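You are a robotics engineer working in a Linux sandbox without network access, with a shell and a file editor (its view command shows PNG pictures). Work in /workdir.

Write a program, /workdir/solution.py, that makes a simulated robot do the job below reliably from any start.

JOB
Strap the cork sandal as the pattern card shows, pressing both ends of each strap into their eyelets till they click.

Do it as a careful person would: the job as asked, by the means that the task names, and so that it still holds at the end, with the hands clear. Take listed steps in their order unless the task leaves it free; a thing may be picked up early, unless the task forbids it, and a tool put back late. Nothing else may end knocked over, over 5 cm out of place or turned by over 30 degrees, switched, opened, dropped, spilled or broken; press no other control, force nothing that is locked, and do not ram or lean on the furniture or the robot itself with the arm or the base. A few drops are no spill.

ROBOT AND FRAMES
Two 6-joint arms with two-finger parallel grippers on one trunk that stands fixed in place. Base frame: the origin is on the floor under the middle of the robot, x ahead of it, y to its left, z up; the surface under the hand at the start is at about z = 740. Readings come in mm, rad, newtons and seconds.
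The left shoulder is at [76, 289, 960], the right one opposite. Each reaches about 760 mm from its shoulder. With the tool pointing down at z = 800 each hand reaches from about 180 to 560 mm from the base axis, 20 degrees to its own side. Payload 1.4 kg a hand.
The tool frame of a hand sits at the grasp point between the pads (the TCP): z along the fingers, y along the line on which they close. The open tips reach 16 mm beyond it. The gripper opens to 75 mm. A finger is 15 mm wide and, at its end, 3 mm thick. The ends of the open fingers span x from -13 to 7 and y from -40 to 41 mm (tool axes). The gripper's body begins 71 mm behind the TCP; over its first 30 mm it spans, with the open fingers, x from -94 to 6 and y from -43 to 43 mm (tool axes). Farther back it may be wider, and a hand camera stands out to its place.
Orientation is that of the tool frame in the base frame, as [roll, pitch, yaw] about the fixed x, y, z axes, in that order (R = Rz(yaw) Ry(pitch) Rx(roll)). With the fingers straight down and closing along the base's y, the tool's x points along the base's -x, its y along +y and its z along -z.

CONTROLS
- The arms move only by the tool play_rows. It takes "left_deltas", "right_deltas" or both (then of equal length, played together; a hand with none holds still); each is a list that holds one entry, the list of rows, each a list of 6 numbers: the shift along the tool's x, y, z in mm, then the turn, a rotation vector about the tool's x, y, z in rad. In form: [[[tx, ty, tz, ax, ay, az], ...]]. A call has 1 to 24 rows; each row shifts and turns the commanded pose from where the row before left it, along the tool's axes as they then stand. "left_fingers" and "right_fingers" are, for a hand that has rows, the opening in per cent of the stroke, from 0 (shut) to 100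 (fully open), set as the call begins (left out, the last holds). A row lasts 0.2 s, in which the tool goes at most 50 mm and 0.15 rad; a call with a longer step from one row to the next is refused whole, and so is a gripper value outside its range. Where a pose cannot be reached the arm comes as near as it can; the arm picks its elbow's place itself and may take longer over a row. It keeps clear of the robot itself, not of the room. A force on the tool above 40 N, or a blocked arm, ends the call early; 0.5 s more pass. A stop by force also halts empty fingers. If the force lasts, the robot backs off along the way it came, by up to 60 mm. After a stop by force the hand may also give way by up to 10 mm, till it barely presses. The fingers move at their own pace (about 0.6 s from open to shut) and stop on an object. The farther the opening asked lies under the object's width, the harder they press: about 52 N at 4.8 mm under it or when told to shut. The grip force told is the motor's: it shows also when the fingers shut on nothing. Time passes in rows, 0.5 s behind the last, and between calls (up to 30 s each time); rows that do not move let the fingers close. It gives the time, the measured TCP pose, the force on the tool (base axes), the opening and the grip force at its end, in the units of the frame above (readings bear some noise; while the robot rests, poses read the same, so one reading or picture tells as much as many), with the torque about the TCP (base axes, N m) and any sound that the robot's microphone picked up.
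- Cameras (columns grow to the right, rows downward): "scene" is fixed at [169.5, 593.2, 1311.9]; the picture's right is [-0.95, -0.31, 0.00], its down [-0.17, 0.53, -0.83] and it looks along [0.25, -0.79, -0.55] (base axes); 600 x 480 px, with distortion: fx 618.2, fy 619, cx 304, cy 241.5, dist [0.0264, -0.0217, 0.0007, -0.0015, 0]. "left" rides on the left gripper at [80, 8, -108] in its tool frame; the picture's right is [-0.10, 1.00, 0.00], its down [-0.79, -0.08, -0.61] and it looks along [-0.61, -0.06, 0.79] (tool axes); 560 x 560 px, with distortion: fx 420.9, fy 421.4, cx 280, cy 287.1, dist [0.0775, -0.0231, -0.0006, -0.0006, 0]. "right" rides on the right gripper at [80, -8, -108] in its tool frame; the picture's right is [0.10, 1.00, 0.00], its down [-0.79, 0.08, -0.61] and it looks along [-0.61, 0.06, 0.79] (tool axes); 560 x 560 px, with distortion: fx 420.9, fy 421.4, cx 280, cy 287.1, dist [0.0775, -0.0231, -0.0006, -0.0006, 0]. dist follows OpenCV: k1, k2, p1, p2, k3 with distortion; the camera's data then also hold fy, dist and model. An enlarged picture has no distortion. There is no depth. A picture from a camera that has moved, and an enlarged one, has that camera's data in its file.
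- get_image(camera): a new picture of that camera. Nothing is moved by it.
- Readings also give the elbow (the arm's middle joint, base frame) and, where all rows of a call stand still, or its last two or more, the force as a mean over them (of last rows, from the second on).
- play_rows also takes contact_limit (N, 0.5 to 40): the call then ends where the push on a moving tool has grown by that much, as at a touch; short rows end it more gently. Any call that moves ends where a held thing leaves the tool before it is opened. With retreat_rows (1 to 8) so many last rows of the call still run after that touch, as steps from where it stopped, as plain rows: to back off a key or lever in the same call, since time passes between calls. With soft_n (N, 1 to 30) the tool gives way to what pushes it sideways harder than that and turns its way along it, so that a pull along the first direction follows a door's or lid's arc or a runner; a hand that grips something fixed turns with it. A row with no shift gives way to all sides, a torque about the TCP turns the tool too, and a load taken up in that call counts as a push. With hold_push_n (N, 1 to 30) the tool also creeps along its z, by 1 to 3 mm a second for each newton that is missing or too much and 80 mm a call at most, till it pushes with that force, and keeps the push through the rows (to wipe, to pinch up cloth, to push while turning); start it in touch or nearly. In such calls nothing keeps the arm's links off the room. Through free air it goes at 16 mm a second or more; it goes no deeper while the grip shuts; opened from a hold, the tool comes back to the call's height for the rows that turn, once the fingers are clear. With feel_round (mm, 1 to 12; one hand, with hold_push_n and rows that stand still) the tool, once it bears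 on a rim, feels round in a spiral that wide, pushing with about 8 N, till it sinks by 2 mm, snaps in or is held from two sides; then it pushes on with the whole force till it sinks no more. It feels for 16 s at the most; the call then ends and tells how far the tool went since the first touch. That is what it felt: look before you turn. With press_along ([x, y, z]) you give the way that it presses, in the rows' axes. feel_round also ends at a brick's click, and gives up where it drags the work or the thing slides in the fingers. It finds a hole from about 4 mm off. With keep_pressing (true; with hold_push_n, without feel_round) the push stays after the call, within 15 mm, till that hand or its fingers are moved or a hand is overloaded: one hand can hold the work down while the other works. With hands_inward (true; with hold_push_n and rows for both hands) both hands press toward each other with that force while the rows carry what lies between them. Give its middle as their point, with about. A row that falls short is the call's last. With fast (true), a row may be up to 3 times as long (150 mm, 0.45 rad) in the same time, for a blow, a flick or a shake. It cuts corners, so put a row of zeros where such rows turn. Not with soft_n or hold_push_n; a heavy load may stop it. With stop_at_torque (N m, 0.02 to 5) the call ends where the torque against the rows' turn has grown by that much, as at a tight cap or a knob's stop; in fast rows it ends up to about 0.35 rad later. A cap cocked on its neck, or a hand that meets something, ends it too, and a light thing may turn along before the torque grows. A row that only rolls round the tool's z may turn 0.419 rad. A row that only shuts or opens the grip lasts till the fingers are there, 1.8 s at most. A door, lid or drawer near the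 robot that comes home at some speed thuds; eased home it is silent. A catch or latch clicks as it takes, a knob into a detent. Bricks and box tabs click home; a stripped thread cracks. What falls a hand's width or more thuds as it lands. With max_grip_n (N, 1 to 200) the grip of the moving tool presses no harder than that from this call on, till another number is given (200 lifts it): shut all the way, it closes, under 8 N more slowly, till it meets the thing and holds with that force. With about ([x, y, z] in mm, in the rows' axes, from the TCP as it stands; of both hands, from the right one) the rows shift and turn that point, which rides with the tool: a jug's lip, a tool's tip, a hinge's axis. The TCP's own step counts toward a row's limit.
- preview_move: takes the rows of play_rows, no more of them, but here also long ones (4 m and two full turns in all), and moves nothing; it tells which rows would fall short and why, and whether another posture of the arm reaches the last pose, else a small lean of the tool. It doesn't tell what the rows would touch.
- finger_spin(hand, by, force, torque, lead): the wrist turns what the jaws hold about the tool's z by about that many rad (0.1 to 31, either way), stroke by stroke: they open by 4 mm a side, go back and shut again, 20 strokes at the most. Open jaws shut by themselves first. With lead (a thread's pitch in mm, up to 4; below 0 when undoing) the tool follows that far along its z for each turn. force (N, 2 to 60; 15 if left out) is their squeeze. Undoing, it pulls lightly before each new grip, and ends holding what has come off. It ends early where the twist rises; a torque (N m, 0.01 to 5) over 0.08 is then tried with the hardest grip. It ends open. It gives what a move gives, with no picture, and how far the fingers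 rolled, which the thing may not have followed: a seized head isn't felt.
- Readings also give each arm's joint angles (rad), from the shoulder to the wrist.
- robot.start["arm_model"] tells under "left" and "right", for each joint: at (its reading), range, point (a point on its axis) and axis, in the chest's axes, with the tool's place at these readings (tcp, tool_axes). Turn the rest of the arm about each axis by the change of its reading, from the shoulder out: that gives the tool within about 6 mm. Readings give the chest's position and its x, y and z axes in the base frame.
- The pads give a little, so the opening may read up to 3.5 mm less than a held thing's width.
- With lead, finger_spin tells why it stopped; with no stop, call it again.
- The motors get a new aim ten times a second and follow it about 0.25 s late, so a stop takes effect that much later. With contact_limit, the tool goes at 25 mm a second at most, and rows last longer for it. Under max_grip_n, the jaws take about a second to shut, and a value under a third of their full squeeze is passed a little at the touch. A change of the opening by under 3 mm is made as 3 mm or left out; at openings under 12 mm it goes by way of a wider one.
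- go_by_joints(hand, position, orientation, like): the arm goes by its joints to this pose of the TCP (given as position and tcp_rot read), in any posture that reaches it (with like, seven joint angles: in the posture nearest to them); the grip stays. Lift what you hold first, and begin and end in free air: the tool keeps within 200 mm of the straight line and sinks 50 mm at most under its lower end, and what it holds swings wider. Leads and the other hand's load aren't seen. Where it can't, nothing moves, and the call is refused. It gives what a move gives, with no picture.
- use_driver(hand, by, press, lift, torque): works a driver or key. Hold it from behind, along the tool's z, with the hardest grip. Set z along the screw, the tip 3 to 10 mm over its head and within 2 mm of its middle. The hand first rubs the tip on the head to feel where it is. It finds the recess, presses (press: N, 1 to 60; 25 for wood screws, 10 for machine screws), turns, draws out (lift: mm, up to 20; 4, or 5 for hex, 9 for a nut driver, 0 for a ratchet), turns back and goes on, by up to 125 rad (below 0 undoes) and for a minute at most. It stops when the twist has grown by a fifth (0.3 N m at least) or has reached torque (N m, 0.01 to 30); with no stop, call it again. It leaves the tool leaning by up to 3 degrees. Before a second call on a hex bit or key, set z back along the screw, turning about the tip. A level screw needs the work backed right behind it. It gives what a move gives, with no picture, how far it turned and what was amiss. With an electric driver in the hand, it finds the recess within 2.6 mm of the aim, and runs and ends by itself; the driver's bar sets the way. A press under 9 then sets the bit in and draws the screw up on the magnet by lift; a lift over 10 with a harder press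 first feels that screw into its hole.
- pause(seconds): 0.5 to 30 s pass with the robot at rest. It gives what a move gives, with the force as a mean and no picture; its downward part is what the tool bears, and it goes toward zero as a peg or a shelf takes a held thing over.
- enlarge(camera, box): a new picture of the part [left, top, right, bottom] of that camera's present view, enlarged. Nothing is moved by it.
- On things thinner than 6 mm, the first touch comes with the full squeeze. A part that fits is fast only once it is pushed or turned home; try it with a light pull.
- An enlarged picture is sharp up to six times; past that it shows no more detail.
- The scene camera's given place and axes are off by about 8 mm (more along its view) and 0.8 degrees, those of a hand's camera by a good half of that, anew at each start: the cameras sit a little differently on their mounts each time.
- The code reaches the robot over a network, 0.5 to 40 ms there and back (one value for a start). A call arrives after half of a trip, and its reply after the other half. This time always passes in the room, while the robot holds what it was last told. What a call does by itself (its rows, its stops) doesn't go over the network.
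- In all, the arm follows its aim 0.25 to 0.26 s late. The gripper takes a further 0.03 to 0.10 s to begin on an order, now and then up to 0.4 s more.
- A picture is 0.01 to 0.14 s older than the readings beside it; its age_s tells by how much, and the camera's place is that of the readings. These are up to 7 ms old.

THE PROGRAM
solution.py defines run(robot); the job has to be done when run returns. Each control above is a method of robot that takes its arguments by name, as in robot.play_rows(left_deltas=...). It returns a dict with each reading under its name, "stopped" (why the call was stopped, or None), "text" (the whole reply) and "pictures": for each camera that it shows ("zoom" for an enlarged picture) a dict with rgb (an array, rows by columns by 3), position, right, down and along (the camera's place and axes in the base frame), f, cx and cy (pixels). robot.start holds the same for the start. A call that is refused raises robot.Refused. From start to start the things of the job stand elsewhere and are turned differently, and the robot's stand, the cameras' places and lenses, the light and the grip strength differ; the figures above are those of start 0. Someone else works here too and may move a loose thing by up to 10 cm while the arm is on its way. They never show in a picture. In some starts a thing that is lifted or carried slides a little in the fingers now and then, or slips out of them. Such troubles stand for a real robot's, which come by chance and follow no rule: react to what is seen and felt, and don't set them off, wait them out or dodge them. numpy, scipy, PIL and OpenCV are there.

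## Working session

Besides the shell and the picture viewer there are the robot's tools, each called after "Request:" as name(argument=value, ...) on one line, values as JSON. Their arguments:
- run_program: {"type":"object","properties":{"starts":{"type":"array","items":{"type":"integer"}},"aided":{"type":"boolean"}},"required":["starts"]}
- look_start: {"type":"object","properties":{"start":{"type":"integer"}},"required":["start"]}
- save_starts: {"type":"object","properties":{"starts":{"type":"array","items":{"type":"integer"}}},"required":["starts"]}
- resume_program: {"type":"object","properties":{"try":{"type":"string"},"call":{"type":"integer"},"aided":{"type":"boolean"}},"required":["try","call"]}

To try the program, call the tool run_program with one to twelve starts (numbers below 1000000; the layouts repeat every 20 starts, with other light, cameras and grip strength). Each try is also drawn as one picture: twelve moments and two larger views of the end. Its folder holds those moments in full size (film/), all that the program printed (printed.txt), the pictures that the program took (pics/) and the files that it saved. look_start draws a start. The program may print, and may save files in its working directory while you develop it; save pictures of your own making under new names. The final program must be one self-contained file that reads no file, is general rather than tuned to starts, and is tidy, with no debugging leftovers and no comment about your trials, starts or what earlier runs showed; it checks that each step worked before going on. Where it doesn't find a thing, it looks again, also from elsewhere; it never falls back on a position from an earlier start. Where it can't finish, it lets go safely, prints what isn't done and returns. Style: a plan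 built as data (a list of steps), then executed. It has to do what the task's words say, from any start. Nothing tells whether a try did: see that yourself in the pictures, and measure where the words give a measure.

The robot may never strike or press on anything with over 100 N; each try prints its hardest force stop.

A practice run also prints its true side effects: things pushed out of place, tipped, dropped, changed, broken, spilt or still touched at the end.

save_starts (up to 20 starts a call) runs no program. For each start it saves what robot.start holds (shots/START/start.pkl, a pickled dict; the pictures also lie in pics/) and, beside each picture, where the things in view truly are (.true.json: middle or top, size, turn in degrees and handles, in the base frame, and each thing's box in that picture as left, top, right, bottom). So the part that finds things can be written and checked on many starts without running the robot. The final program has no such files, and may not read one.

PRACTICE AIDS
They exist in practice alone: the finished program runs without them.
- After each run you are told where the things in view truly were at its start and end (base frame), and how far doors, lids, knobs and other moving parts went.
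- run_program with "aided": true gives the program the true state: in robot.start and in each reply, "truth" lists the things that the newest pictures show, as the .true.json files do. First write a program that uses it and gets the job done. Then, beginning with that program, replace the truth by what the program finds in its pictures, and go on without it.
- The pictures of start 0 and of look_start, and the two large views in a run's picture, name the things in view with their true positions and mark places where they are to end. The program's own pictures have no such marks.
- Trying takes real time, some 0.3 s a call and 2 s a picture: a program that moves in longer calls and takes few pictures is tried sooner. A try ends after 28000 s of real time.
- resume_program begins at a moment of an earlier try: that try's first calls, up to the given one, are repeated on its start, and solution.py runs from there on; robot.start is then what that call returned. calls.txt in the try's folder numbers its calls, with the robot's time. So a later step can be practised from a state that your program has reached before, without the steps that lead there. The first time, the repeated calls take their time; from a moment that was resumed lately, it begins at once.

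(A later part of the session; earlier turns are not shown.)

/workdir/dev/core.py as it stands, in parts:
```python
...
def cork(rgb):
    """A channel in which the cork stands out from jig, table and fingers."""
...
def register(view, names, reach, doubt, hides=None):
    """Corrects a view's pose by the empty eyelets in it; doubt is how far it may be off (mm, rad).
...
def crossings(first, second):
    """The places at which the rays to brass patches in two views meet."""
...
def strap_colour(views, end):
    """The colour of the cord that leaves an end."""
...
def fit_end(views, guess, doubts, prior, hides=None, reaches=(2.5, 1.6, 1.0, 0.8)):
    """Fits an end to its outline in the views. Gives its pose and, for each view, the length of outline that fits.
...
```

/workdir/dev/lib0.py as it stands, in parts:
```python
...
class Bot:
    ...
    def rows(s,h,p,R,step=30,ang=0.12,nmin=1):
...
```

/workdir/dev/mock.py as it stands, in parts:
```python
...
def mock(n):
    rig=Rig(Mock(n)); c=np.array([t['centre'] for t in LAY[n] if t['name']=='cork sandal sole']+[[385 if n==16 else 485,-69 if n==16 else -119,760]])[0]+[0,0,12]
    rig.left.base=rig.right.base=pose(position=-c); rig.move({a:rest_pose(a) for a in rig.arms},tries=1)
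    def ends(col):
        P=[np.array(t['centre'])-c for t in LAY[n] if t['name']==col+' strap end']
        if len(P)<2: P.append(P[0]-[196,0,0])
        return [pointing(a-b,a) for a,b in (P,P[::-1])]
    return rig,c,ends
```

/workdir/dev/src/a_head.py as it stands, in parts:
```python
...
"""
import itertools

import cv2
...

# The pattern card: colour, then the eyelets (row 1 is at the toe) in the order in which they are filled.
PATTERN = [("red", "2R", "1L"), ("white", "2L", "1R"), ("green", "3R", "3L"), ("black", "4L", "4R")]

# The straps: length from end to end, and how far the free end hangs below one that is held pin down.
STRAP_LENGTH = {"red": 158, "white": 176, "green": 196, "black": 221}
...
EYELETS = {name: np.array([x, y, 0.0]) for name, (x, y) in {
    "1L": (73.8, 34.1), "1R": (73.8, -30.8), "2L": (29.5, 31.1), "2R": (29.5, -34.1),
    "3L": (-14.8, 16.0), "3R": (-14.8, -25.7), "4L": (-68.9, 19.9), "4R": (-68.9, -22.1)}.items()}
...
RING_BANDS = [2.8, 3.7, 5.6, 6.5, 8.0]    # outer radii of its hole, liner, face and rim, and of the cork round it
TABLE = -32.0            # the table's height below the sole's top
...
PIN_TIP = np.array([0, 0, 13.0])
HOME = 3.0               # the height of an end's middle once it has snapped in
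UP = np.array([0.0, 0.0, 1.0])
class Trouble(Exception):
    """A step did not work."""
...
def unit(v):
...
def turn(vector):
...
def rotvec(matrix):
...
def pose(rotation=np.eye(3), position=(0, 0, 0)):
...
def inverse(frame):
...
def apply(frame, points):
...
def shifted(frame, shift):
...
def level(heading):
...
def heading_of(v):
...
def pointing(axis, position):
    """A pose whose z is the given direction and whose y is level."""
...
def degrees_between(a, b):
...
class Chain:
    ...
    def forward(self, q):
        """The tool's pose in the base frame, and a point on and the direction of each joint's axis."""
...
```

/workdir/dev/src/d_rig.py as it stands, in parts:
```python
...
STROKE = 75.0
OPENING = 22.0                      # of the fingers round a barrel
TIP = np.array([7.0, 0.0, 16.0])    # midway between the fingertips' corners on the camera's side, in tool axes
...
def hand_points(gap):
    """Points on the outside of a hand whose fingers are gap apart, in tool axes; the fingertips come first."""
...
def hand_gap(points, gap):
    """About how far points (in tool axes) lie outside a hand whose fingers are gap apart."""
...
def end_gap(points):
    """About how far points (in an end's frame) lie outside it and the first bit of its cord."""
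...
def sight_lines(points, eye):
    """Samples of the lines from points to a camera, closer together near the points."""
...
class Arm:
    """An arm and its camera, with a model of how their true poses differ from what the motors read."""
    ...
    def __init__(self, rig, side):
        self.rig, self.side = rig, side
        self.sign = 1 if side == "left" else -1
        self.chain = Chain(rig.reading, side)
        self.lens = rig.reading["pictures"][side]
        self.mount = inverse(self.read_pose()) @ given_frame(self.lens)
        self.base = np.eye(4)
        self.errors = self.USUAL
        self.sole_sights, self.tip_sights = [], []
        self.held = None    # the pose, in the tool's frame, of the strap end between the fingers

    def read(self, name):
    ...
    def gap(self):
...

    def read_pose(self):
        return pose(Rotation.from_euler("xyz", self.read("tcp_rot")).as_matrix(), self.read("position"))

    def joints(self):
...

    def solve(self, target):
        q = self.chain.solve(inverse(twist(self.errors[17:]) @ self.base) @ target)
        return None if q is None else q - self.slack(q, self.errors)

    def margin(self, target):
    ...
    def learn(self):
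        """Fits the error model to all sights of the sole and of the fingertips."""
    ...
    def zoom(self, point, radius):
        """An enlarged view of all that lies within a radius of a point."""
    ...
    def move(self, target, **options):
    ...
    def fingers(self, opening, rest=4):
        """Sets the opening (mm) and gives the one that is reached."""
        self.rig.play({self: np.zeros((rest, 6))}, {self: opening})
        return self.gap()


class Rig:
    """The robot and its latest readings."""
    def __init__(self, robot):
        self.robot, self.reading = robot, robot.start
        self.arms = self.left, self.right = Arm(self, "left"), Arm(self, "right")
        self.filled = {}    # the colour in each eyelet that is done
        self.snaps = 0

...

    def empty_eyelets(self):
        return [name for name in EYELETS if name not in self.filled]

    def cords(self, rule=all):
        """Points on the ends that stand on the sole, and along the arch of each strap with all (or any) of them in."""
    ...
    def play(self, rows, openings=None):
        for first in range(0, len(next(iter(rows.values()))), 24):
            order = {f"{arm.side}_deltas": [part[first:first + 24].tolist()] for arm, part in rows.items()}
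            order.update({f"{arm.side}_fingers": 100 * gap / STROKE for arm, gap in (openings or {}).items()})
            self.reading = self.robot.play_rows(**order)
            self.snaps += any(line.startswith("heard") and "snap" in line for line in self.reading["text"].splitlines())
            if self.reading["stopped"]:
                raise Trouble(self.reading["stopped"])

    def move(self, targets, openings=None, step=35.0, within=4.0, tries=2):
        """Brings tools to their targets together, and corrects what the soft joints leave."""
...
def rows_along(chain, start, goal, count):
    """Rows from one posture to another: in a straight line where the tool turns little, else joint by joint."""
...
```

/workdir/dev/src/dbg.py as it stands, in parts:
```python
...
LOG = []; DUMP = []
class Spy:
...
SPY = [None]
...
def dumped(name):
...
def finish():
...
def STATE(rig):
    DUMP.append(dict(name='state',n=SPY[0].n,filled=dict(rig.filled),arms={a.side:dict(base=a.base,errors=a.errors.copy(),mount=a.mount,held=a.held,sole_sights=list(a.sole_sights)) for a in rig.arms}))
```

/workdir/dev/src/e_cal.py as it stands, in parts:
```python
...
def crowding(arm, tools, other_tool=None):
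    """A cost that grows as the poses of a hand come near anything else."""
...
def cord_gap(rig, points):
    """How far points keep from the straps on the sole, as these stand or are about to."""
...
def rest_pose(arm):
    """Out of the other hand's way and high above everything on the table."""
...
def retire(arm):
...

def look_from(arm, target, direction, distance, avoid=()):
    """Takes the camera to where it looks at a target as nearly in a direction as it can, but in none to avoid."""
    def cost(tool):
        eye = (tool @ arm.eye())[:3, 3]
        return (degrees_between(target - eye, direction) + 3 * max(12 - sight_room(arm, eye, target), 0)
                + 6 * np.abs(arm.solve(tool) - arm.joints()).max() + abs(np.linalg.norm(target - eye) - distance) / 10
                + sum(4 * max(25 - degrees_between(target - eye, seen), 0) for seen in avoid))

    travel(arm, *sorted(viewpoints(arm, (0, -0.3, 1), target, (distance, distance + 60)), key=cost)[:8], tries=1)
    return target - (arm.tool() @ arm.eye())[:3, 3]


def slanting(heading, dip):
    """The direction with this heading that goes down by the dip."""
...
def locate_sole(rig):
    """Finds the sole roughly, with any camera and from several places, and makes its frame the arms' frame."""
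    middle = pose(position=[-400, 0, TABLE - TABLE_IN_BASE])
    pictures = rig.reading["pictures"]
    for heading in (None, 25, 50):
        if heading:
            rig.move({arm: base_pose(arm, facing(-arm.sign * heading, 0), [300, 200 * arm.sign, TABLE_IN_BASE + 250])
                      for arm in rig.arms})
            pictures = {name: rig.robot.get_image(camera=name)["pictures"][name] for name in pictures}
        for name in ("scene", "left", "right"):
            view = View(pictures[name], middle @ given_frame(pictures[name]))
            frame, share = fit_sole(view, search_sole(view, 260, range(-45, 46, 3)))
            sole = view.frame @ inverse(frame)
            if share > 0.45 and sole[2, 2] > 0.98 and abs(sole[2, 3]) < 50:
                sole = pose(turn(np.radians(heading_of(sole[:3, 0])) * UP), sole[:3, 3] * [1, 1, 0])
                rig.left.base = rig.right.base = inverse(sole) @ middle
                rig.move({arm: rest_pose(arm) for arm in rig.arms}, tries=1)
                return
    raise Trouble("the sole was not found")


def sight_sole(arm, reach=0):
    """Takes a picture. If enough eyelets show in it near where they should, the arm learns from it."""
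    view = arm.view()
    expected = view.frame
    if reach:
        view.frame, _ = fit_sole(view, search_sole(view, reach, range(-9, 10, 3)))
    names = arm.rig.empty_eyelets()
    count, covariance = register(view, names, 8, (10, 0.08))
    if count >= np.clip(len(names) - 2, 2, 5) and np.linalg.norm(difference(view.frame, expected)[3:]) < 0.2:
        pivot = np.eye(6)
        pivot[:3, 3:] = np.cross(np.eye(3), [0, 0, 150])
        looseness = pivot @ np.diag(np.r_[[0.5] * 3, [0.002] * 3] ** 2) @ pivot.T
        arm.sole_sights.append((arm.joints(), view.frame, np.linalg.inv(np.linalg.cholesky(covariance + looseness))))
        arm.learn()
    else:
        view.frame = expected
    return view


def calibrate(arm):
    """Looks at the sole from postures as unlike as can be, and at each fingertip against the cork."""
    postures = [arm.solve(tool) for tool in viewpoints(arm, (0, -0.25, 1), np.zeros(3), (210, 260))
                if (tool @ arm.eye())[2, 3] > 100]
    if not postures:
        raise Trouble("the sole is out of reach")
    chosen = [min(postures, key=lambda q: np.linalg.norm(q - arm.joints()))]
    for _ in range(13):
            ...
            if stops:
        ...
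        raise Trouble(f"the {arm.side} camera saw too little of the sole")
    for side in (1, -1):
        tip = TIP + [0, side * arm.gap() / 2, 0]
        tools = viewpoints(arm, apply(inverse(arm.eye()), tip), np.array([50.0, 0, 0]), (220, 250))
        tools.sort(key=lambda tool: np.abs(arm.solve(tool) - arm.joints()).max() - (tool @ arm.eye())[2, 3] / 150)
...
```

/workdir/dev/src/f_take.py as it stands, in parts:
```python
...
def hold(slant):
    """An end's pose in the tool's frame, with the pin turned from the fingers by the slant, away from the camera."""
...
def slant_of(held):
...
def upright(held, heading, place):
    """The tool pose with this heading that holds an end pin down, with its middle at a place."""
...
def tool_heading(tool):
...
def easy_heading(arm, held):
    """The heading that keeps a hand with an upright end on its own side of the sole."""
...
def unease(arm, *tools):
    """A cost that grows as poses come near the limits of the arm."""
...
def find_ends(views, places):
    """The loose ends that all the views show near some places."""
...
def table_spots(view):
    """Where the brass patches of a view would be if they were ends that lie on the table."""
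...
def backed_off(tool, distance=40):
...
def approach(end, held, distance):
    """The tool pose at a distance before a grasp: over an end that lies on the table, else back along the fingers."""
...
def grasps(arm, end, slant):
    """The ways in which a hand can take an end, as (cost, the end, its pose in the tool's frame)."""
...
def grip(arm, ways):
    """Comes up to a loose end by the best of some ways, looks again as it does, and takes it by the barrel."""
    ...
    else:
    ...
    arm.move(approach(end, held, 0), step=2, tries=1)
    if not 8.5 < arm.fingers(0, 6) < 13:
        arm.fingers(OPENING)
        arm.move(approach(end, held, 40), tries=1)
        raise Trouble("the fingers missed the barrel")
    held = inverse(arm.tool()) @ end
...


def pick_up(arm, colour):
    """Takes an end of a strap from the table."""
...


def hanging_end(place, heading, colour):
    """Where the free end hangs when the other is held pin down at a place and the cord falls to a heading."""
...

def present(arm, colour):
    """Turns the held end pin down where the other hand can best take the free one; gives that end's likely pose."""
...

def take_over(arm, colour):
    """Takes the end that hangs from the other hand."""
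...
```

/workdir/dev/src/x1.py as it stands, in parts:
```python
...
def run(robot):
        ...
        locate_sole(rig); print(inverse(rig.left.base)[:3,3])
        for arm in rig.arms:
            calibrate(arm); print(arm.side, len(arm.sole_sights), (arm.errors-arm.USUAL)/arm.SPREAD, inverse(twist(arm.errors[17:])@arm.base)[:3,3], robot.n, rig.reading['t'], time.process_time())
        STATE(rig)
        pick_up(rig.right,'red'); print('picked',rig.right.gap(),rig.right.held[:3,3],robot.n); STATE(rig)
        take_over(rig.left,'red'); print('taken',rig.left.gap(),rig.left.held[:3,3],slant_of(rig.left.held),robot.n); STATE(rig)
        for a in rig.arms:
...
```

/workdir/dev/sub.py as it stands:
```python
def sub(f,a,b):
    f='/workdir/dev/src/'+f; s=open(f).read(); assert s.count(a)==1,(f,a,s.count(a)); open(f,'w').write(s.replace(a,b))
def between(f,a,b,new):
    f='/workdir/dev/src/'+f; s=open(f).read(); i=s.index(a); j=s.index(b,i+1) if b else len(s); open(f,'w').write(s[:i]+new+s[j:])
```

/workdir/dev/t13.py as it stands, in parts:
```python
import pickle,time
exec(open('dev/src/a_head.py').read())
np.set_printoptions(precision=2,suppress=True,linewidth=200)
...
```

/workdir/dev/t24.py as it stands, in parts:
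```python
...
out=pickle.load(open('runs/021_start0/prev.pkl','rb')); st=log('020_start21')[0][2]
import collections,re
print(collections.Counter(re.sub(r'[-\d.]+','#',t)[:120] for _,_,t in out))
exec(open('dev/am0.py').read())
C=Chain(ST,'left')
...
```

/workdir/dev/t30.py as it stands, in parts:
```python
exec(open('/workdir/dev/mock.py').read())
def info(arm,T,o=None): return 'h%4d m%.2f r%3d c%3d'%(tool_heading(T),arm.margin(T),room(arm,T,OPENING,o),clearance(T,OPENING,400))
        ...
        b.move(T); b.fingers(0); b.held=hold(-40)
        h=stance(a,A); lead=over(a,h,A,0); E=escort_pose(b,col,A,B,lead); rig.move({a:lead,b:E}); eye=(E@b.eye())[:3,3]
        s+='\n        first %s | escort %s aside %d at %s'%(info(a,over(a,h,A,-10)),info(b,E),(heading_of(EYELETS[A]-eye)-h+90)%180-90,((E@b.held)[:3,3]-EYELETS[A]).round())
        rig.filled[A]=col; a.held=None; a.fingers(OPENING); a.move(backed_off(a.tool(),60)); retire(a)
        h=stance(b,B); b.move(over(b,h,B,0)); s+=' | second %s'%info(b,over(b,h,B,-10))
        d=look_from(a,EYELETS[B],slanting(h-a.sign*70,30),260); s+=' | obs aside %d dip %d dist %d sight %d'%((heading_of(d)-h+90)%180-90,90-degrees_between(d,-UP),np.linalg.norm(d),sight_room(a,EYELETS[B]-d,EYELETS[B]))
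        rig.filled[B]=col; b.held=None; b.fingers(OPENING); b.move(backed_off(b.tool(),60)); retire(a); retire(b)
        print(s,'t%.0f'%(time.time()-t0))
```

View /workdir/view/m.png

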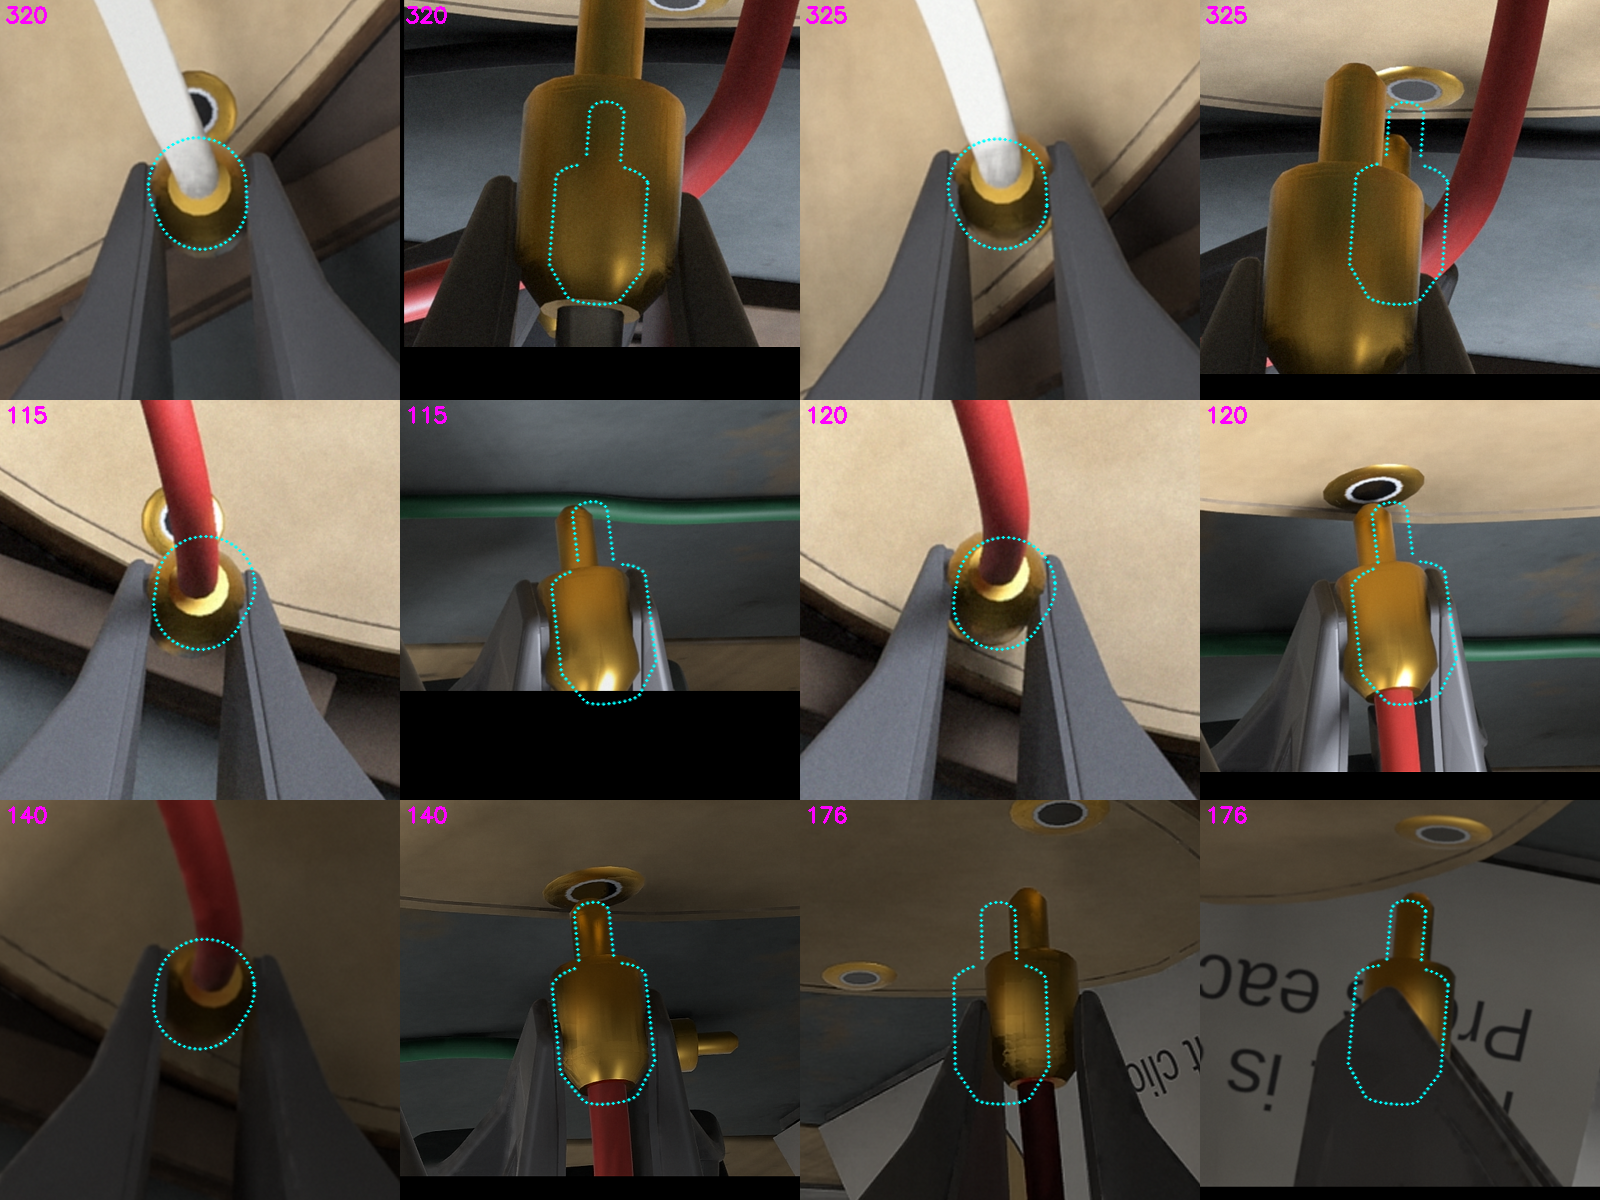

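```bash
cd /workdir && cp -r dev/src dev/src_bak1 && cat > dev/src/g_press.py <<'EOF'


# ------------------------------------------------------------------------------------- pressing an end in

STIFFNESS = np.array([300, 260, 200, 12, 12, 12.0])    # of the joints, in N m for each rad
GIVE = np.array([0, 0, 0, 0.01, 0.016, 0])             # what they give that the motors don't read, in rad for each N m
ENTERED = 2.2                                          # a pin that is this deep is surely in its hole
SEATED = 9.3                                           # and one that is this deep is home


def over(arm, heading, name, height, shift=(0, 0, 0)):
    """The tool pose that holds the pin upright with its tip at a height over an eyelet."""
    return upright(arm.held, heading, EYELETS[name] + shift + (height + PIN_TIP[2]) * UP)


def tip_offset(arm, name):
    """Where the held pin's tip is, seen from the middle of an eyelet."""
    return apply(arm.end(), PIN_TIP) - EYELETS[name]


def entered(arm, name):
    offset = tip_offset(arm, name)
    return offset[2] < -ENTERED and np.linalg.norm(offset[:2]) < 6


def stance(arm, name):
    """The heading with which a hand best presses its end into an eyelet."""
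    def cost(heading):
        home = over(arm, heading, name, HOME - PIN_TIP[2])
        tools = home, shifted(home, 25 * UP), backed_off(home)
        return (unease(arm, *tools) + crowding(arm, tools, rest_pose(arm.rig.other(arm)))
                + 0.5 * abs(heading - easy_heading(arm, arm.held)))

    return min(range(-120, 121, 3), key=cost)


def escort_pose(arm, name, lead, avoid=()):
    """Where a hand keeps its end while the other, from the pose lead, presses into an eyelet.

    There the cord is slack, the eyelet is in sight (in no direction to avoid), and the way to its partner is free.
    """
    eyelet, ways = EYELETS[name], []
    sights = eyelet + np.outer([0, 12, 25], UP)
    for bearing, distance, height in itertools.product(range(-50, 51, 10), (0.4, 0.45), (0.22, 0.28)):
        place = eyelet + STRAP_LENGTH[COLOUR[name]] * (height * UP - distance * level(tool_heading(lead) + bearing))
        path = np.linspace(place, EYELETS[PARTNER[name]] + 30 * UP, 12)
        hindrance = 8 * max(15 - cord_gap(arm.rig, np.vstack([path, path - 13 * UP])), 0) + abs(bearing) / 3
        for veer in range(-63, 64, 7):
            tool = upright(arm.held, easy_heading(arm, arm.held) + veer, place)
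            eye = tool @ arm.eye()
            rays, direction = apply(inverse(eye), sights), eyelet - eye[:3, 3]
            if (np.abs(rays[:, :2]) < 0.58 * rays[:, 2:]).all() and arm.margin(tool) > 0.05:
                lines = np.linspace(sights, eye[:3, 3], 40)[6:32].reshape(-1, 3)
                sight = min(hand_gap(apply(inverse(tool), lines), arm.gap()).min(), cord_gap(arm.rig, lines) + 5,
                            end_gap(apply(inverse(tool @ arm.held), lines)).min())
                aside = abs((heading_of(direction) - tool_heading(lead) + 90) % 180 - 90)
                ways.append((unease(arm, tool) + crowding(arm, [tool], lead) + 15 * max(14 - sight, 0)
                             + max(45 - aside, 0) / 2 + hindrance + sameness(direction, avoid), tool))
    if not ways:
        raise Trouble(f"the {arm.side} hand has no place beside eyelet {name}")
    return min(ways, key=lambda way: way[0])[1]


def watch(arm, name, heading, avoid=()):
    """Takes the other hand to where its camera has the arm's eyelet in sight."""
    other = arm.rig.other(arm)
    if other.held is None:
        other.fingers(STROKE, 1)
        look_from(other, EYELETS[name], slanting(heading - other.sign * 70, 30), 260, avoid)
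    else:
        other.move(escort_pose(other, name, over(arm, heading, name, 0), avoid), step=12)


def measure_end(views, guess, doubt, hands, ends, names):
    """Fits a held end to pictures that are first corrected by the named eyelets in them.

    hands (each a tool pose and an opening) and other ends may be in the way.
    """
    def behind_fingers(view, points):
        lines = sight_lines(points, view.frame[:3, 3])
        return np.min([hand_gap(apply(inverse(tool), lines), gap) for tool, gap in hands], axis=(0, -1)) < 1

    def covered(view, points):
        lines = sight_lines(points, view.frame[:3, 3])
        gaps = np.min([end_gap(apply(inverse(end), lines)) for end in ends + [guess]], axis=(0, -1))
        return behind_fingers(view, points) | (gaps < 1)

    def unclear(view, points):
        eye = view.frame[:3, 3]
        beads = [eyelet - eye for eyelet in EYELETS.values()]
        rays = unit(points - eye)
        rings = np.linalg.norm(rays[:, None] * eye[2] / -rays[:, None, 2:] - beads, axis=-1).min(axis=1)
        beads = np.reshape([apply(end, [0, 0, z]) - eye for end in ends for z in (-9, -3, 3, 8)], (-1, 3))
        metal = np.linalg.norm(np.cross(rays[:, None], beads), axis=-1).min(axis=1, initial=np.inf)
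        return behind_fingers(view, points) | (rings < RING_BANDS[3] + 1) | (metal < 7.5) | (points[:, 2] < 1)

    def prior(end):
        return np.r_[(end[:3, 3] - guess[:3, 3]) / doubt, (end[:3, 2] - guess[:3, 2]) / 0.03]

    counts = [register(view, names, 5, (2, 0.008), covered)[0] for view in views]
    end, lengths = fit_end(views, guess, [0.15 if count else 1.5 for count in counts], prior, unclear,
                           reaches=(doubt + 1, 2, 1.2, 0.8))
    return end, lengths, counts


def sight_end(arm, name, heading, doubt):
    """Learns from the pictures of both hands where a held end is; the other hand moves until it sees it well."""
    rig, other, seen = arm.rig, arm.rig.other(arm), []
    for _ in range(4):
        if seen:
            watch(arm, name, heading, seen)
        middle = (arm.end()[:3, 3] + EYELETS[name]) / 2
        views = [arm.zoom(middle, 55), other.zoom(middle, 30)]
        ends = [pointing(-UP, EYELETS[filled] + HOME * UP) for filled in rig.filled]
        end, lengths, counts = measure_end(views, arm.end(), doubt, [(hand.tool(), hand.gap()) for hand in rig.arms],
                                           ends + [other.end()] * (other.held is not None), rig.empty_eyelets())
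        if lengths[1] > 18 and counts[1]:
            arm.held = inverse(arm.tool()) @ end
            return
        seen.append(EYELETS[name] - views[1].frame[:3, 3])
    raise Trouble(f"the end over eyelet {name} was not seen well")


def steer(arm, target, within):
    """Brings the pin's tip to where it is in the target pose, as closely as the sticking joints allow."""
    tip = apply(arm.held, PIN_TIP)
    for _ in range(5):
        arm.move(target, step=8, tries=1)
        if np.linalg.norm((apply(arm.tool(), tip) - apply(target, tip)) * [1, 1, 0.4]) < within:
            return


def peck(arm, name, heading):
    """Comes down on an eyelet in a zigzag, aiming a little short: the tip slides ahead when it touches."""
    ahead = -np.sign(slant_of(arm.held)) * level(heading)
    for _ in range(3):
        steer(arm, over(arm, heading, name, 3, -0.7 * ahead), 0.6)
        sight_end(arm, name, heading, 1)
        miss = tip_offset(arm, name) + 0.7 * ahead
        if np.linalg.norm(miss[:2]) < 0.9:
            break
    swings = np.array([0, 0, 0, 0, 1, -1, 1, -1, 1, -1, 0])[:, None] * 1.5 * np.cross(UP, ahead)
    shifts = swings - np.linspace(0, 1, len(swings))[:, None] * (miss + 4 * UP)
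    postures = [arm.solve(shifted(arm.tool(), shift)) for shift in shifts]
    arm.rig.play({arm: np.vstack([rows_along(arm.chain, a, b, 1) for a, b in zip(postures, postures[1:])])})


def press(arm, name, heading):
    """Pushes straight down with a growing force, until the pin has snapped and is home, or proves to miss its hole."""
    rig, snaps, after = arm.rig, arm.rig.snaps, 0
    axes = arm.chain.forward(arm.solve(over(arm, heading, name, tip_offset(arm, name)[2])))[0][:3, :3]
    command, force = arm.joints(), np.array(arm.read("force"))
    for push in np.r_[4:27:1.5, [27] * 2]:
        jacobian, lack = arm.chain.jacobian(arm.joints()), push * UP - force
        bend = jacobian @ (GIVE * jacobian[2] * push)
        step = np.r_[-0.4 * lack[:2], -np.clip(0.6 * lack[2], 0, 3), 0, 0, 0]
        righting = np.r_[0, 0, 0, 0.5 * rotvec(turn(-bend[3:]) @ axes @ arm.read_pose()[:3, :3].T)]
        goal = command + jacobian.T @ step / STIFFNESS + np.linalg.solve(jacobian, righting)
        rig.play({arm: np.vstack([rows_along(arm.chain, command, goal, 1), np.zeros((3, 6))])})
        command, force = goal, np.array(arm.read("mean force"))
        after += rig.snaps > snaps
        offset = tip_offset(arm, name) + 1000 * bend[:3]
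        if after > 2 and push > 15 or push > 11 and offset[2] > -ENTERED or np.linalg.norm(offset) > 16:
            break
    for share in (0.5, 1):
        goal = command + share * (arm.joints() - command)
        rig.play({arm: rows_along(arm.chain, command, goal, 3)})
        command = goal


def shift_grip(arm):
    """Takes an end that stands in its eyelet higher up, so that the fingers no longer meet the sole."""
    end, arm.held = arm.end(), None
    arm.fingers(OPENING)
    arm.move(shifted(arm.tool(), 2.5 * UP), within=1, tries=5)
    arm.fingers(0, 6)
    arm.held = inverse(arm.tool()) @ end


def plug(arm, name, heading):
    """Presses the held end into an eyelet and lets go. A pin that has entered stays in: it would lift the sole."""
    rig, snaps, shifts = arm.rig, arm.rig.snaps, 0
    if not entered(arm, name):
        sight_end(arm, name, heading, 3)
    for _ in range(10):
        depth, fingertips = -tip_offset(arm, name)[2], apply(arm.tool(), hand_points(arm.gap()))[:, 2].min()
        if not entered(arm, name):
            if depth > -3:
                arm.move(shifted(arm.tool(), (depth + 5) * UP), tries=1)
            peck(arm, name, heading)
        elif depth > 6 and fingertips < 3 and shifts < 2:
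            shift_grip(arm)
            shifts += 1
        snapped = rig.snaps > snaps
        press(arm, name, heading)
        if snapped or rig.snaps > snaps and -tip_offset(arm, name)[2] > SEATED:
            rig.filled.add(name)
            release(arm)
            return
    raise Trouble(f"the {COLOUR[name]} strap did not snap into eyelet {name}")


def press_first(rig, colour):
    """Both hands carry the strap down to the sole, and the one that picked it up presses its end in."""
    arm = max(rig.arms, key=lambda hand: slant_of(hand.held))
    other, name = rig.other(arm), own_eyelet(arm, colour)
    heading = stance(arm, name)
    if not entered(arm, name):
        targets = {arm: over(arm, heading, name, 10, 20 * level(heading)),
                   other: escort_pose(other, name, over(arm, heading, name, 0))}
        rise = {arm: 20 + rig.cords()[:, 2].max(initial=20), other: rig.cords()[:, 2].max(initial=20)}
        rig.move({hand: shifted(targets[hand], rise[hand] * UP) for hand in rig.arms}, step=15, tries=1)
        rig.move(targets, step=12)
    plug(arm, name, heading)
    retire(arm)


def press_last(rig, colour):
    """Presses the other end in while the free hand watches."""
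    arm, = rig.holders()
    name = own_eyelet(arm, colour)
    heading = stance(arm, name)
    if not entered(arm, name):
        arm.move(over(arm, heading, name, 22), step=12, tries=1)
        arm.move(over(arm, heading, name, 10), step=12)
        watch(arm, name, heading)
    plug(arm, name, heading)
    retire(rig.other(arm))
    retire(arm)
EOF
cat > dev/src/h_run.py <<'EOF'


# ---------------------------------------------------------------------------------------------- the plan

Step = collections.namedtuple("Step", "title action arguments goal")


def plugged(rig, colour):
    return sum(COLOUR[name] == colour for name in rig.filled)


def secured(rig, colour):
    """How many ends of the strap that is being worked on are in an eyelet or in a hand."""
    return plugged(rig, colour) + len(rig.holders())


def strap_steps(colour):
    return [Step(f"pick up the {colour} strap", pick_up, [colour], lambda rig: secured(rig, colour) >= 1),
            Step(f"take the {colour} strap's other end", take_over, [colour], lambda rig: secured(rig, colour) >= 2),
            Step(f"press the {colour} strap's first end in", press_first, [colour],
                 lambda rig: plugged(rig, colour) >= 1),
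            Step(f"press the {colour} strap's other end in", press_last, [colour],
                 lambda rig: plugged(rig, colour) == 2)]


PLAN = [Step("find the sole", locate_sole, [], lambda rig: rig.located),
        Step("calibrate the left hand", calibrate, ["left"], lambda rig: rig.arm("left").calibrated),
        Step("calibrate the right hand", calibrate, ["right"], lambda rig: rig.arm("right").calibrated),
        *(step for colour, *_ in PATTERN for step in strap_steps(colour))]
TRIES = 5


def regroup(rig):
    """Takes the hands that hold no end out of the way."""
    for arm in rig.arms:
        if arm.held is None and rig.located:
            release(arm)
            retire(arm)


def run(robot):
    rig, failures = Rig(robot), collections.Counter()
    while steps := [step for step in PLAN if not step.goal(rig)]:
        step = steps[0]
        try:
            step.action(rig, *step.arguments)
        except (Trouble, robot.Refused) as trouble:
            failures[step.title] += 1
            print(f"Could not {step.title}: {trouble}")
            if failures[step.title] == TRIES:
                print("Not done:", "; ".join(step.title for step in steps))
                return
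            regroup(rig)
    print("All straps are in.")
EOF
python3 - <<'EOF'
exec(open('/workdir/dev/sub.py').read())
sub('a_head.py','import itertools\n','import collections\nimport itertools\n')
sub('a_head.py','''# The pattern card: colour, then the eyelets (row 1 is at the toe) in the order in which they are filled.
PATTERN = [("red", "2R", "1L"), ("white", "2L", "1R"), ("green", "3R", "3L"), ("black", "4L", "4R")]
''','''# The pattern card: each strap's colour and eyelets (row 1 is at the toe). A strap is first sought on the side named first.
PATTERN = [("red", "2R", "1L"), ("white", "2L", "1R"), ("green", "3R", "3L"), ("black", "4L", "4R")]
COLOUR = {name: colour for colour, *names in PATTERN for name in names}
PARTNER = {a: b for _, *names in PATTERN for a, b in (names, names[::-1])}
''')
sub('d_rig.py','''        self.sole_sights, self.tip_sights = [], []
''','''        self.sole_sights, self.tip_sights, self.calibrated = [], [], False
''')
sub('d_rig.py','''    def solve(self, target):
        q = self.chain.solve(inverse(twist''','''    def end(self):
        """The pose of the held end."""
        return self.tool() @ self.held

    def solve(self, target):
        q = self.chain.solve(inverse(twist''')
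between('d_rig.py','        self.arms = self.left, self.right','    def empty_eyelets','''        self.arms = Arm(self, "left"), Arm(self, "right")
        self.located = False
        self.filled = set()    # the eyelets that are done
        self.snaps = 0

    def arm(self, side):
        return self.arms[side == "right"]

    def other(self, arm):
        return self.arms[arm.side == "left"]

    def holders(self):
        return [arm for arm in self.arms if arm.held is not None]

''')
sub('d_rig.py','''            if self.reading["stopped"]:
                raise Trouble(self.reading["stopped"])
''','''            for arm in self.holders():
                if not arm.on_barrel():
                    arm.held = None
                    raise Trouble(f"the end slipped from the {arm.side} hand")
            if self.reading["stopped"]:
                raise Trouble(self.reading["stopped"])
''')
sub('d_rig.py','''    def read_pose(self):
''','''    def on_barrel(self):
        return 8.5 < self.gap() < 13

    def read_pose(self):
''')
sub('d_rig.py','''        """Sets the opening (mm) and gives the one that is reached."""
        self.rig.play({self: np.zeros((rest, 6))}, {self: opening})
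        return self.gap()
''','''        """Sets the opening (mm) and waits for so many rows."""
        self.rig.play({self: np.zeros((rest, 6))}, {self: opening})
''')
sub('e_cal.py','''                rig.left.base = rig.right.base = inverse(sole) @ middle
                rig.move({arm: rest_pose(arm) for arm in rig.arms}, tries=1)
''','''                for arm in rig.arms:
                    arm.base = inverse(sole) @ middle
                rig.move({arm: rest_pose(arm) for arm in rig.arms}, tries=1)
                rig.located = True
''')
sub('e_cal.py','''def calibrate(arm):
    """Looks at the sole from postures as unlike as can be, and at each fingertip against the cork."""
''','''def calibrate(rig, side):
    """A hand looks at the sole from postures as unlike as can be, and at each fingertip against the cork."""
    arm = rig.arm(side)
    arm.fingers(STROKE, 1)
''')
sub('e_cal.py','''    for side in (1, -1):
        tip = TIP + [0, side * arm.gap() / 2, 0]
''','''    for finger in (1, -1):
        tip = TIP + [0, finger * arm.gap() / 2, 0]
''')
sub('e_cal.py','''    arm.learn()
    retire(arm)''','''    arm.learn()
    arm.calibrated = True
    retire(arm)''')
sub('e_cal.py','''                + sum(4 * max(25 - degrees_between(target - eye, seen), 0) for seen in avoid))
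''','''                + sameness(target - eye, avoid))
''')
sub('e_cal.py','''def look_from(arm''','''def sameness(direction, seen):
    """A cost for looking in about a direction that has been tried."""
    return sum(6 * max(25 - degrees_between(direction, other), 0) for other in seen)


def look_from(arm''')
sub('f_take.py','''    if not 8.5 < arm.fingers(0, 6) < 13:
        arm.fingers(OPENING)
        arm.move(approach(end, held, 40), tries=1)
        raise''','''    arm.fingers(0, 6)
    if not arm.on_barrel():
        raise''')
between('f_take.py','def pick_up(','def hanging_end','''def release(arm):
    """Opens the fingers and draws them back."""
    arm.held = None
    arm.fingers(OPENING)
    if arm.tool()[2, 3] < 200:
        arm.move(backed_off(arm.tool(), 50), step=10, tries=1)


def own_eyelet(arm, colour):
    """A strap's eyelet on the side of an arm."""
    return next(name for name in EYELETS if COLOUR[name] == colour and name[1] == arm.side[0].upper())


def pick_up(rig, colour):
    """Takes an end of a strap from the table, with the hand on whose side it lies."""
    first = next(names[0] for strap, *names in PATTERN if strap == colour)
    for arm in sorted(rig.arms, key=lambda hand: own_eyelet(hand, colour) != first):
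        ways = []
        arm.fingers(STROKE, 1)
        for x, y in (70, 140), (70, 220), (-80, 170), (0, 100), (0, 290), (140, 180):
            look_from(arm, np.array([x, y * arm.sign, TABLE]), -UP, 300)
            view = sight_sole(arm)
            ends = [end for end in find_ends([view], table_spots(view)) if strap_colour([view], end) == colour]
            ways += [way for end in ends for way in grasps(arm, end, 45)]
            if any(way[0] < 150 for way in ways):
                break
        if ways:
            grip(arm, ways)
            arm.move(shifted(arm.tool(), 150 * UP), tries=1, step=20)
            return
        retire(arm)
    raise Trouble("no end of it was found within reach")


''')
between('f_take.py','def take_over(','','''def take_over(rig, colour):
    """Takes the end that hangs from the other hand."""
    holder, = rig.holders()
    arm, views, seen = rig.other(holder), [], []
    free = present(holder, colour)[:3, 3]
    arm.fingers(STROKE, 1)
    for veer in (-15, 15):
        seen.append(look_from(arm, free, slanting(-arm.sign * (40 + veer), 22), 240, seen))
        views.append(sight_sole(arm))
    places = [place for place in crossings(*views)
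              if np.linalg.norm(place - free) < 50 < np.linalg.norm(place - holder.end()[:3, 3])]
    grip(arm, [way for end in find_ends(views, places) for way in grasps(arm, end, -40)])
''')
EOF
cat > dev/src/x4.py <<'EOF'
for n in ('find_ends','refit','measure_end'): dumped(n)
def tru(rig,colour=''):
    B=[np.array(t['centre']) for _,_,o in LOG for t in (o.get('truth') or []) if t['name']=='cork sandal sole']
    return [(np.array(t['centre'])-B[0]-[0,0,12],t.get('tilt')) for t in rig.robot.truth or [] if t['name'].endswith(colour+' strap end')] if B else []
RIG=[None]
_measure=measure_end
def measure_end(views,guess,*a):
    o=_measure(views,guess,*a); e=o[0]; T=sorted(tru(RIG[0]),key=lambda t:np.linalg.norm(t[0]-e[:3,3]))[:1]
    name=min(EYELETS,key=lambda k:np.linalg.norm(EYELETS[k]-e[:3,3])); tip=lambda e:(apply(e,PIN_TIP)-EYELETS[name]).round(1)
    print(' ',SPY[0].n,name,'pred',tip(guess),'tip',tip(e),np.degrees(e[:2,2]).round(),np.array(o[1]).round(),np.array(o[2]),*[((t[0]-EYELETS[name]-13*UP).round(1).tolist(),t[1]) for t in T]); return o
_press=press
def press(arm,name,h):
    a=tip_offset(arm,name); n=SPY[0].n; s=arm.rig.snaps; _press(arm,name,h)
    print(' ',SPY[0].n,'press',arm.rig.snaps>s,SPY[0].n-n,a.round(1),tip_offset(arm,name).round(1),'tips %.1f'%apply(arm.tool(),hand_points(arm.gap()))[:,2].min())
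def off(arm): return (hold(slant_of(arm.held))[:3,:3].T@(arm.held[:3,3]-hold(slant_of(arm.held))[:3,3])).round(1)
def wrap(step):
    def act(rig,*a):
        RIG[0]=rig
        try: step.action(rig,*a)
        finally:
            STATE(rig); print(SPY[0].n,step.title,[(h.side,h.gap(),off(h).tolist()) for h in rig.holders()],'t',rig.reading['t'],round(time.process_time()))
    return step._replace(action=act)
PLAN=[wrap(s) for s in PLAN]
_run=run
def run(robot):
    SPY[0]=Spy(robot)
    try: _run(SPY[0])
    except Exception: traceback.print_exc()
    finish()
EOF
sed -i 's/filled=dict(rig.filled)/filled=set(rig.filled)/' dev/src/dbg.py
python3 - <<'EOF'
s=open('/workdir/dev/mock.py').read().replace("rig.left.base=rig.right.base=pose(position=-c)","rig.left,rig.right=rig.arms; rig.left.base=rig.right.base=pose(position=-c)")
open('/workdir/dev/mock.py','w').write(s)
s=open('/workdir/dev/t30.py').read().replace("escort_pose(b,col,A,B,lead)","escort_pose(b,A,lead)").replace("rig.filled[A]=col","rig.filled.add(A)").replace("rig.filled[B]=col","rig.filled.add(B)")
open('/workdir/dev/t30.py','w').write(s)
EOF
dev/b.sh x4.py && python3 dev/t30.py 0 2 9 7
```

```text
1531 ../../solution.py
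layout 0 [335. -69. 772.]
red   pick  74 a3 y -78 spin  0 h  16 m0.35 r 15 c  3 | pres [  3. -31. 122.] h -74 m0.60 r111 c 98 | take  43 spin  0 h -75 m0.46 r 19 c 77
        first h -75 m0.57 r 22 c  4 | escort h -71 m0.62 r 15 c 47 aside 14 at [-58.  41.  44.] | second h -51 m0.56 r 63 c  5 | obs aside 68 dip 24 dist 319 sight 12 t7
white pick  41 a0 y 151 spin  0 h  -7 m0.61 r 23 c  3 | pres [-25.  60. 145.] h  65 m0.39 r 96 c121 | take  18 spin  0 h  65 m0.67 r 17 c 77
        first h  69 m0.33 r 16 c  4 | escort h  57 m0.70 r 14 c 52 aside 5 at [ 12. -78.  49.] | second h  59 m0.66 r 11 c  5 | obs aside -77 dip 24 dist 320 sight 11 t8
green pick  36 a0 y-171 spin  0 h  -1 m0.64 r 72 c  3 | pres [-27. -61. 166.] h -74 m0.53 r 92 c142 | take  12 spin  0 h -75 m0.56 r 29 c 77
        first h -75 m0.62 r 19 c  4 | escort h-113 m0.57 r 21 c 57 aside -25 at [-23.  85.  55.] | second h -57 m0.64 r 25 c  5 | obs aside -82 dip 34 dist 320 sight 12 t8
black pick  28 a0 y 141 spin  0 h  17 m0.60 r 27 c  3 | pres [-55.  60. 192.] h  65 m0.33 r 86 c168 | take   3 spin -1 h  53 m0.44 r 22 c 77
        first h  59 m0.33 r 23 c  2 | escort h 113 m0.48 r 21 c 64 aside 36 at [-34. -93.  62.] | second h  87 m0.45 r 21 c  5 | obs aside 82 dip 34 dist 319 sight 12 t10
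layout 2 [ 485 -119  772]
red   pick  36 a0 y-130 spin  0 h  -2 m0.53 r184 c  3 | pres [-87. -31. 122.] h -74 m0.47 r171 c 98 | take  47 spin  8 h -59 m0.32 r 14 c 75
        first h -87 m0.34 r 21 c  4 | escort h -85 m0.30 r 15 c 47 aside 12 at [-48.  52.  44.] | second h -48 m0.22 r 64 c  5 | obs aside 65 dip 23 dist 320 sight 12 t5
white pick  36 a0 y 212 spin  0 h   1 m0.48 r117 c  3 | pres [-27.  91. 145.] h  75 m0.29 r107 c126 | take  23 spin  0 h  74 m0.46 r 17 c 77
        first h  78 m0.15 r 18 c  4 | escort h  57 m0.48 r 15 c 52 aside -3 at [ 11. -78.  49.] | second h  59 m0.42 r 11 c  5 | obs aside -77 dip 24 dist 320 sight 11 t7
green pick  48 a0 y-170 spin  0 h  22 m0.60 r 75 c  3 | pres [-29. -61. 166.] h -84 m0.34 r 93 c142 | take  26 spin  4 h -67 m0.28 r 18 c 76
        first h -75 m0.34 r 19 c  4 | escort h -29 m0.47 r 20 c 57 aside 30 at [-37.  80.  55.] | second h -51 m0.38 r 23 c  5 | obs aside 68 dip 23 dist 320 sight 12 t7
black pick  37 a0 y 138 spin  0 h   0 m0.35 r 43 c  3 | pres [-85.  60. 192.] h  65 m0.30 r 94 c168 | take   3 spin -1 h  53 m0.70 r 28 c 77
        first h  66 m0.31 r 24 c  4 | escort h -13 m0.61 r 22 c 51 aside -44 at [-40. -91.  49.] | second h  51 m0.69 r 22 c  5 | obs aside -68 dip 24 dist 320 sight 12 t10
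layout 9 [435.  31. 772.]
red   pick  72 a3 y -72 spin  0 h   7 m0.55 r 97 c  1 | pres [-55. -30. 122.] h -64 m0.43 r164 c 98 | take  38 spin  0 h -65 m0.54 r 18 c 77
        first h -75 m0.35 r 22 c  4 | escort h -71 m0.59 r 15 c 47 aside 14 at [-58.  41.  44.] | second h -51 m0.51 r 63 c  5 | obs aside 68 dip 23 dist 320 sight 12 t7
white pick  30 a0 y 217 spin  0 h  13 m0.67 r 86 c  3 | pres [-27.  61. 145.] h  74 m0.46 r 94 c121 | take  23 spin  0 h  74 m0.43 r 17 c 77
        first h  87 m0.30 r 20 c  4 | escort h  57 m0.50 r 15 c 52 aside -13 at [ 10. -79.  49.] | second h  59 m0.43 r 11 c  5 | obs aside -77 dip 23 dist 320 sight 11 t7
green pick  42 a0 y-175 spin  0 h   9 m0.59 r 86 c  3 | pres [-27. -61. 166.] h -75 m0.41 r 95 c142 | take  12 spin  0 h -75 m0.54 r 29 c 77
        first h -75 m0.35 r 19 c  4 | escort h-113 m0.43 r 21 c 57 aside -25 at [-23.  85.  55.] | second h -51 m0.63 r 23 c  5 | obs aside 68 dip 23 dist 320 sight 12 t8
black pick  35 a0 y 134 spin  0 h   3 m0.58 r 38 c  3 | pres [-57.  61. 192.] h  74 m0.43 r 93 c168 | take   6 spin -2 h  57 m0.61 r 24 c 77
        first h  75 m0.48 r 23 c  4 | escort h   8 m0.65 r 20 c 64 aside -33 at [ -9. -99.  62.] | second h  51 m0.64 r 22 c  5 | obs aside -83 dip 23 dist 320 sight 15 t9
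layout 7 [335.  31. 772.]
red   pick  31 a0 y-109 spin  0 h -12 m0.62 r 79 c  3 | pres [-25. -30. 122.] h -65 m0.42 r 94 c 98 | take  38 spin  0 h -65 m0.62 r 19 c 77
        first h -75 m0.31 r 24 c  4 | escort h -78 m0.70 r 17 c 47 aside 5 at [-50.  50.  44.] | second h -51 m0.66 r 63 c  5 | obs aside 68 dip 24 dist 320 sight 12 t7
white pick  22 a0 y 206 spin  0 h  29 m0.69 r 69 c  3 | pres [-27.  61. 145.] h  74 m0.54 r 90 c121 | take  23 spin  0 h  74 m0.56 r 17 c 77
        first h  75 m0.52 r 17 c  4 | escort h  57 m0.64 r 17 c 52 aside -2 at [  7. -79.  49.] | second h  59 m0.59 r 11 c  5 | obs aside -77 dip 24 dist 320 sight 11 t7
green pick  37 a0 y-159 spin  0 h   0 m0.65 r 63 c  3 | pres [-25. -60. 166.] h -64 m0.53 r 95 c142 | take   7 spin  0 h -65 m0.68 r 29 c 77
        first h -72 m0.28 r 18 c  4 | escort h-113 m0.55 r 23 c 57 aside -31 at [-12.  87.  55.] | second h -57 m0.58 r 25 c  5 | obs aside -82 dip 34 dist 320 sight 12 t8
black pick  38 a0 y 150 spin  0 h  -1 m0.67 r 56 c  3 | pres [-25.  60. 192.] h  64 m0.36 r 93 c168 | take   3 spin -1 h  53 m0.68 r 28 c 77
        first h  75 m0.34 r 29 c  4 | escort h 113 m0.67 r 25 c 64 aside 25 at [-23. -85.  62.] | second h  87 m0.69 r 21 c  5 | obs aside 67 dip 34 dist 319 sight 12 t10
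```

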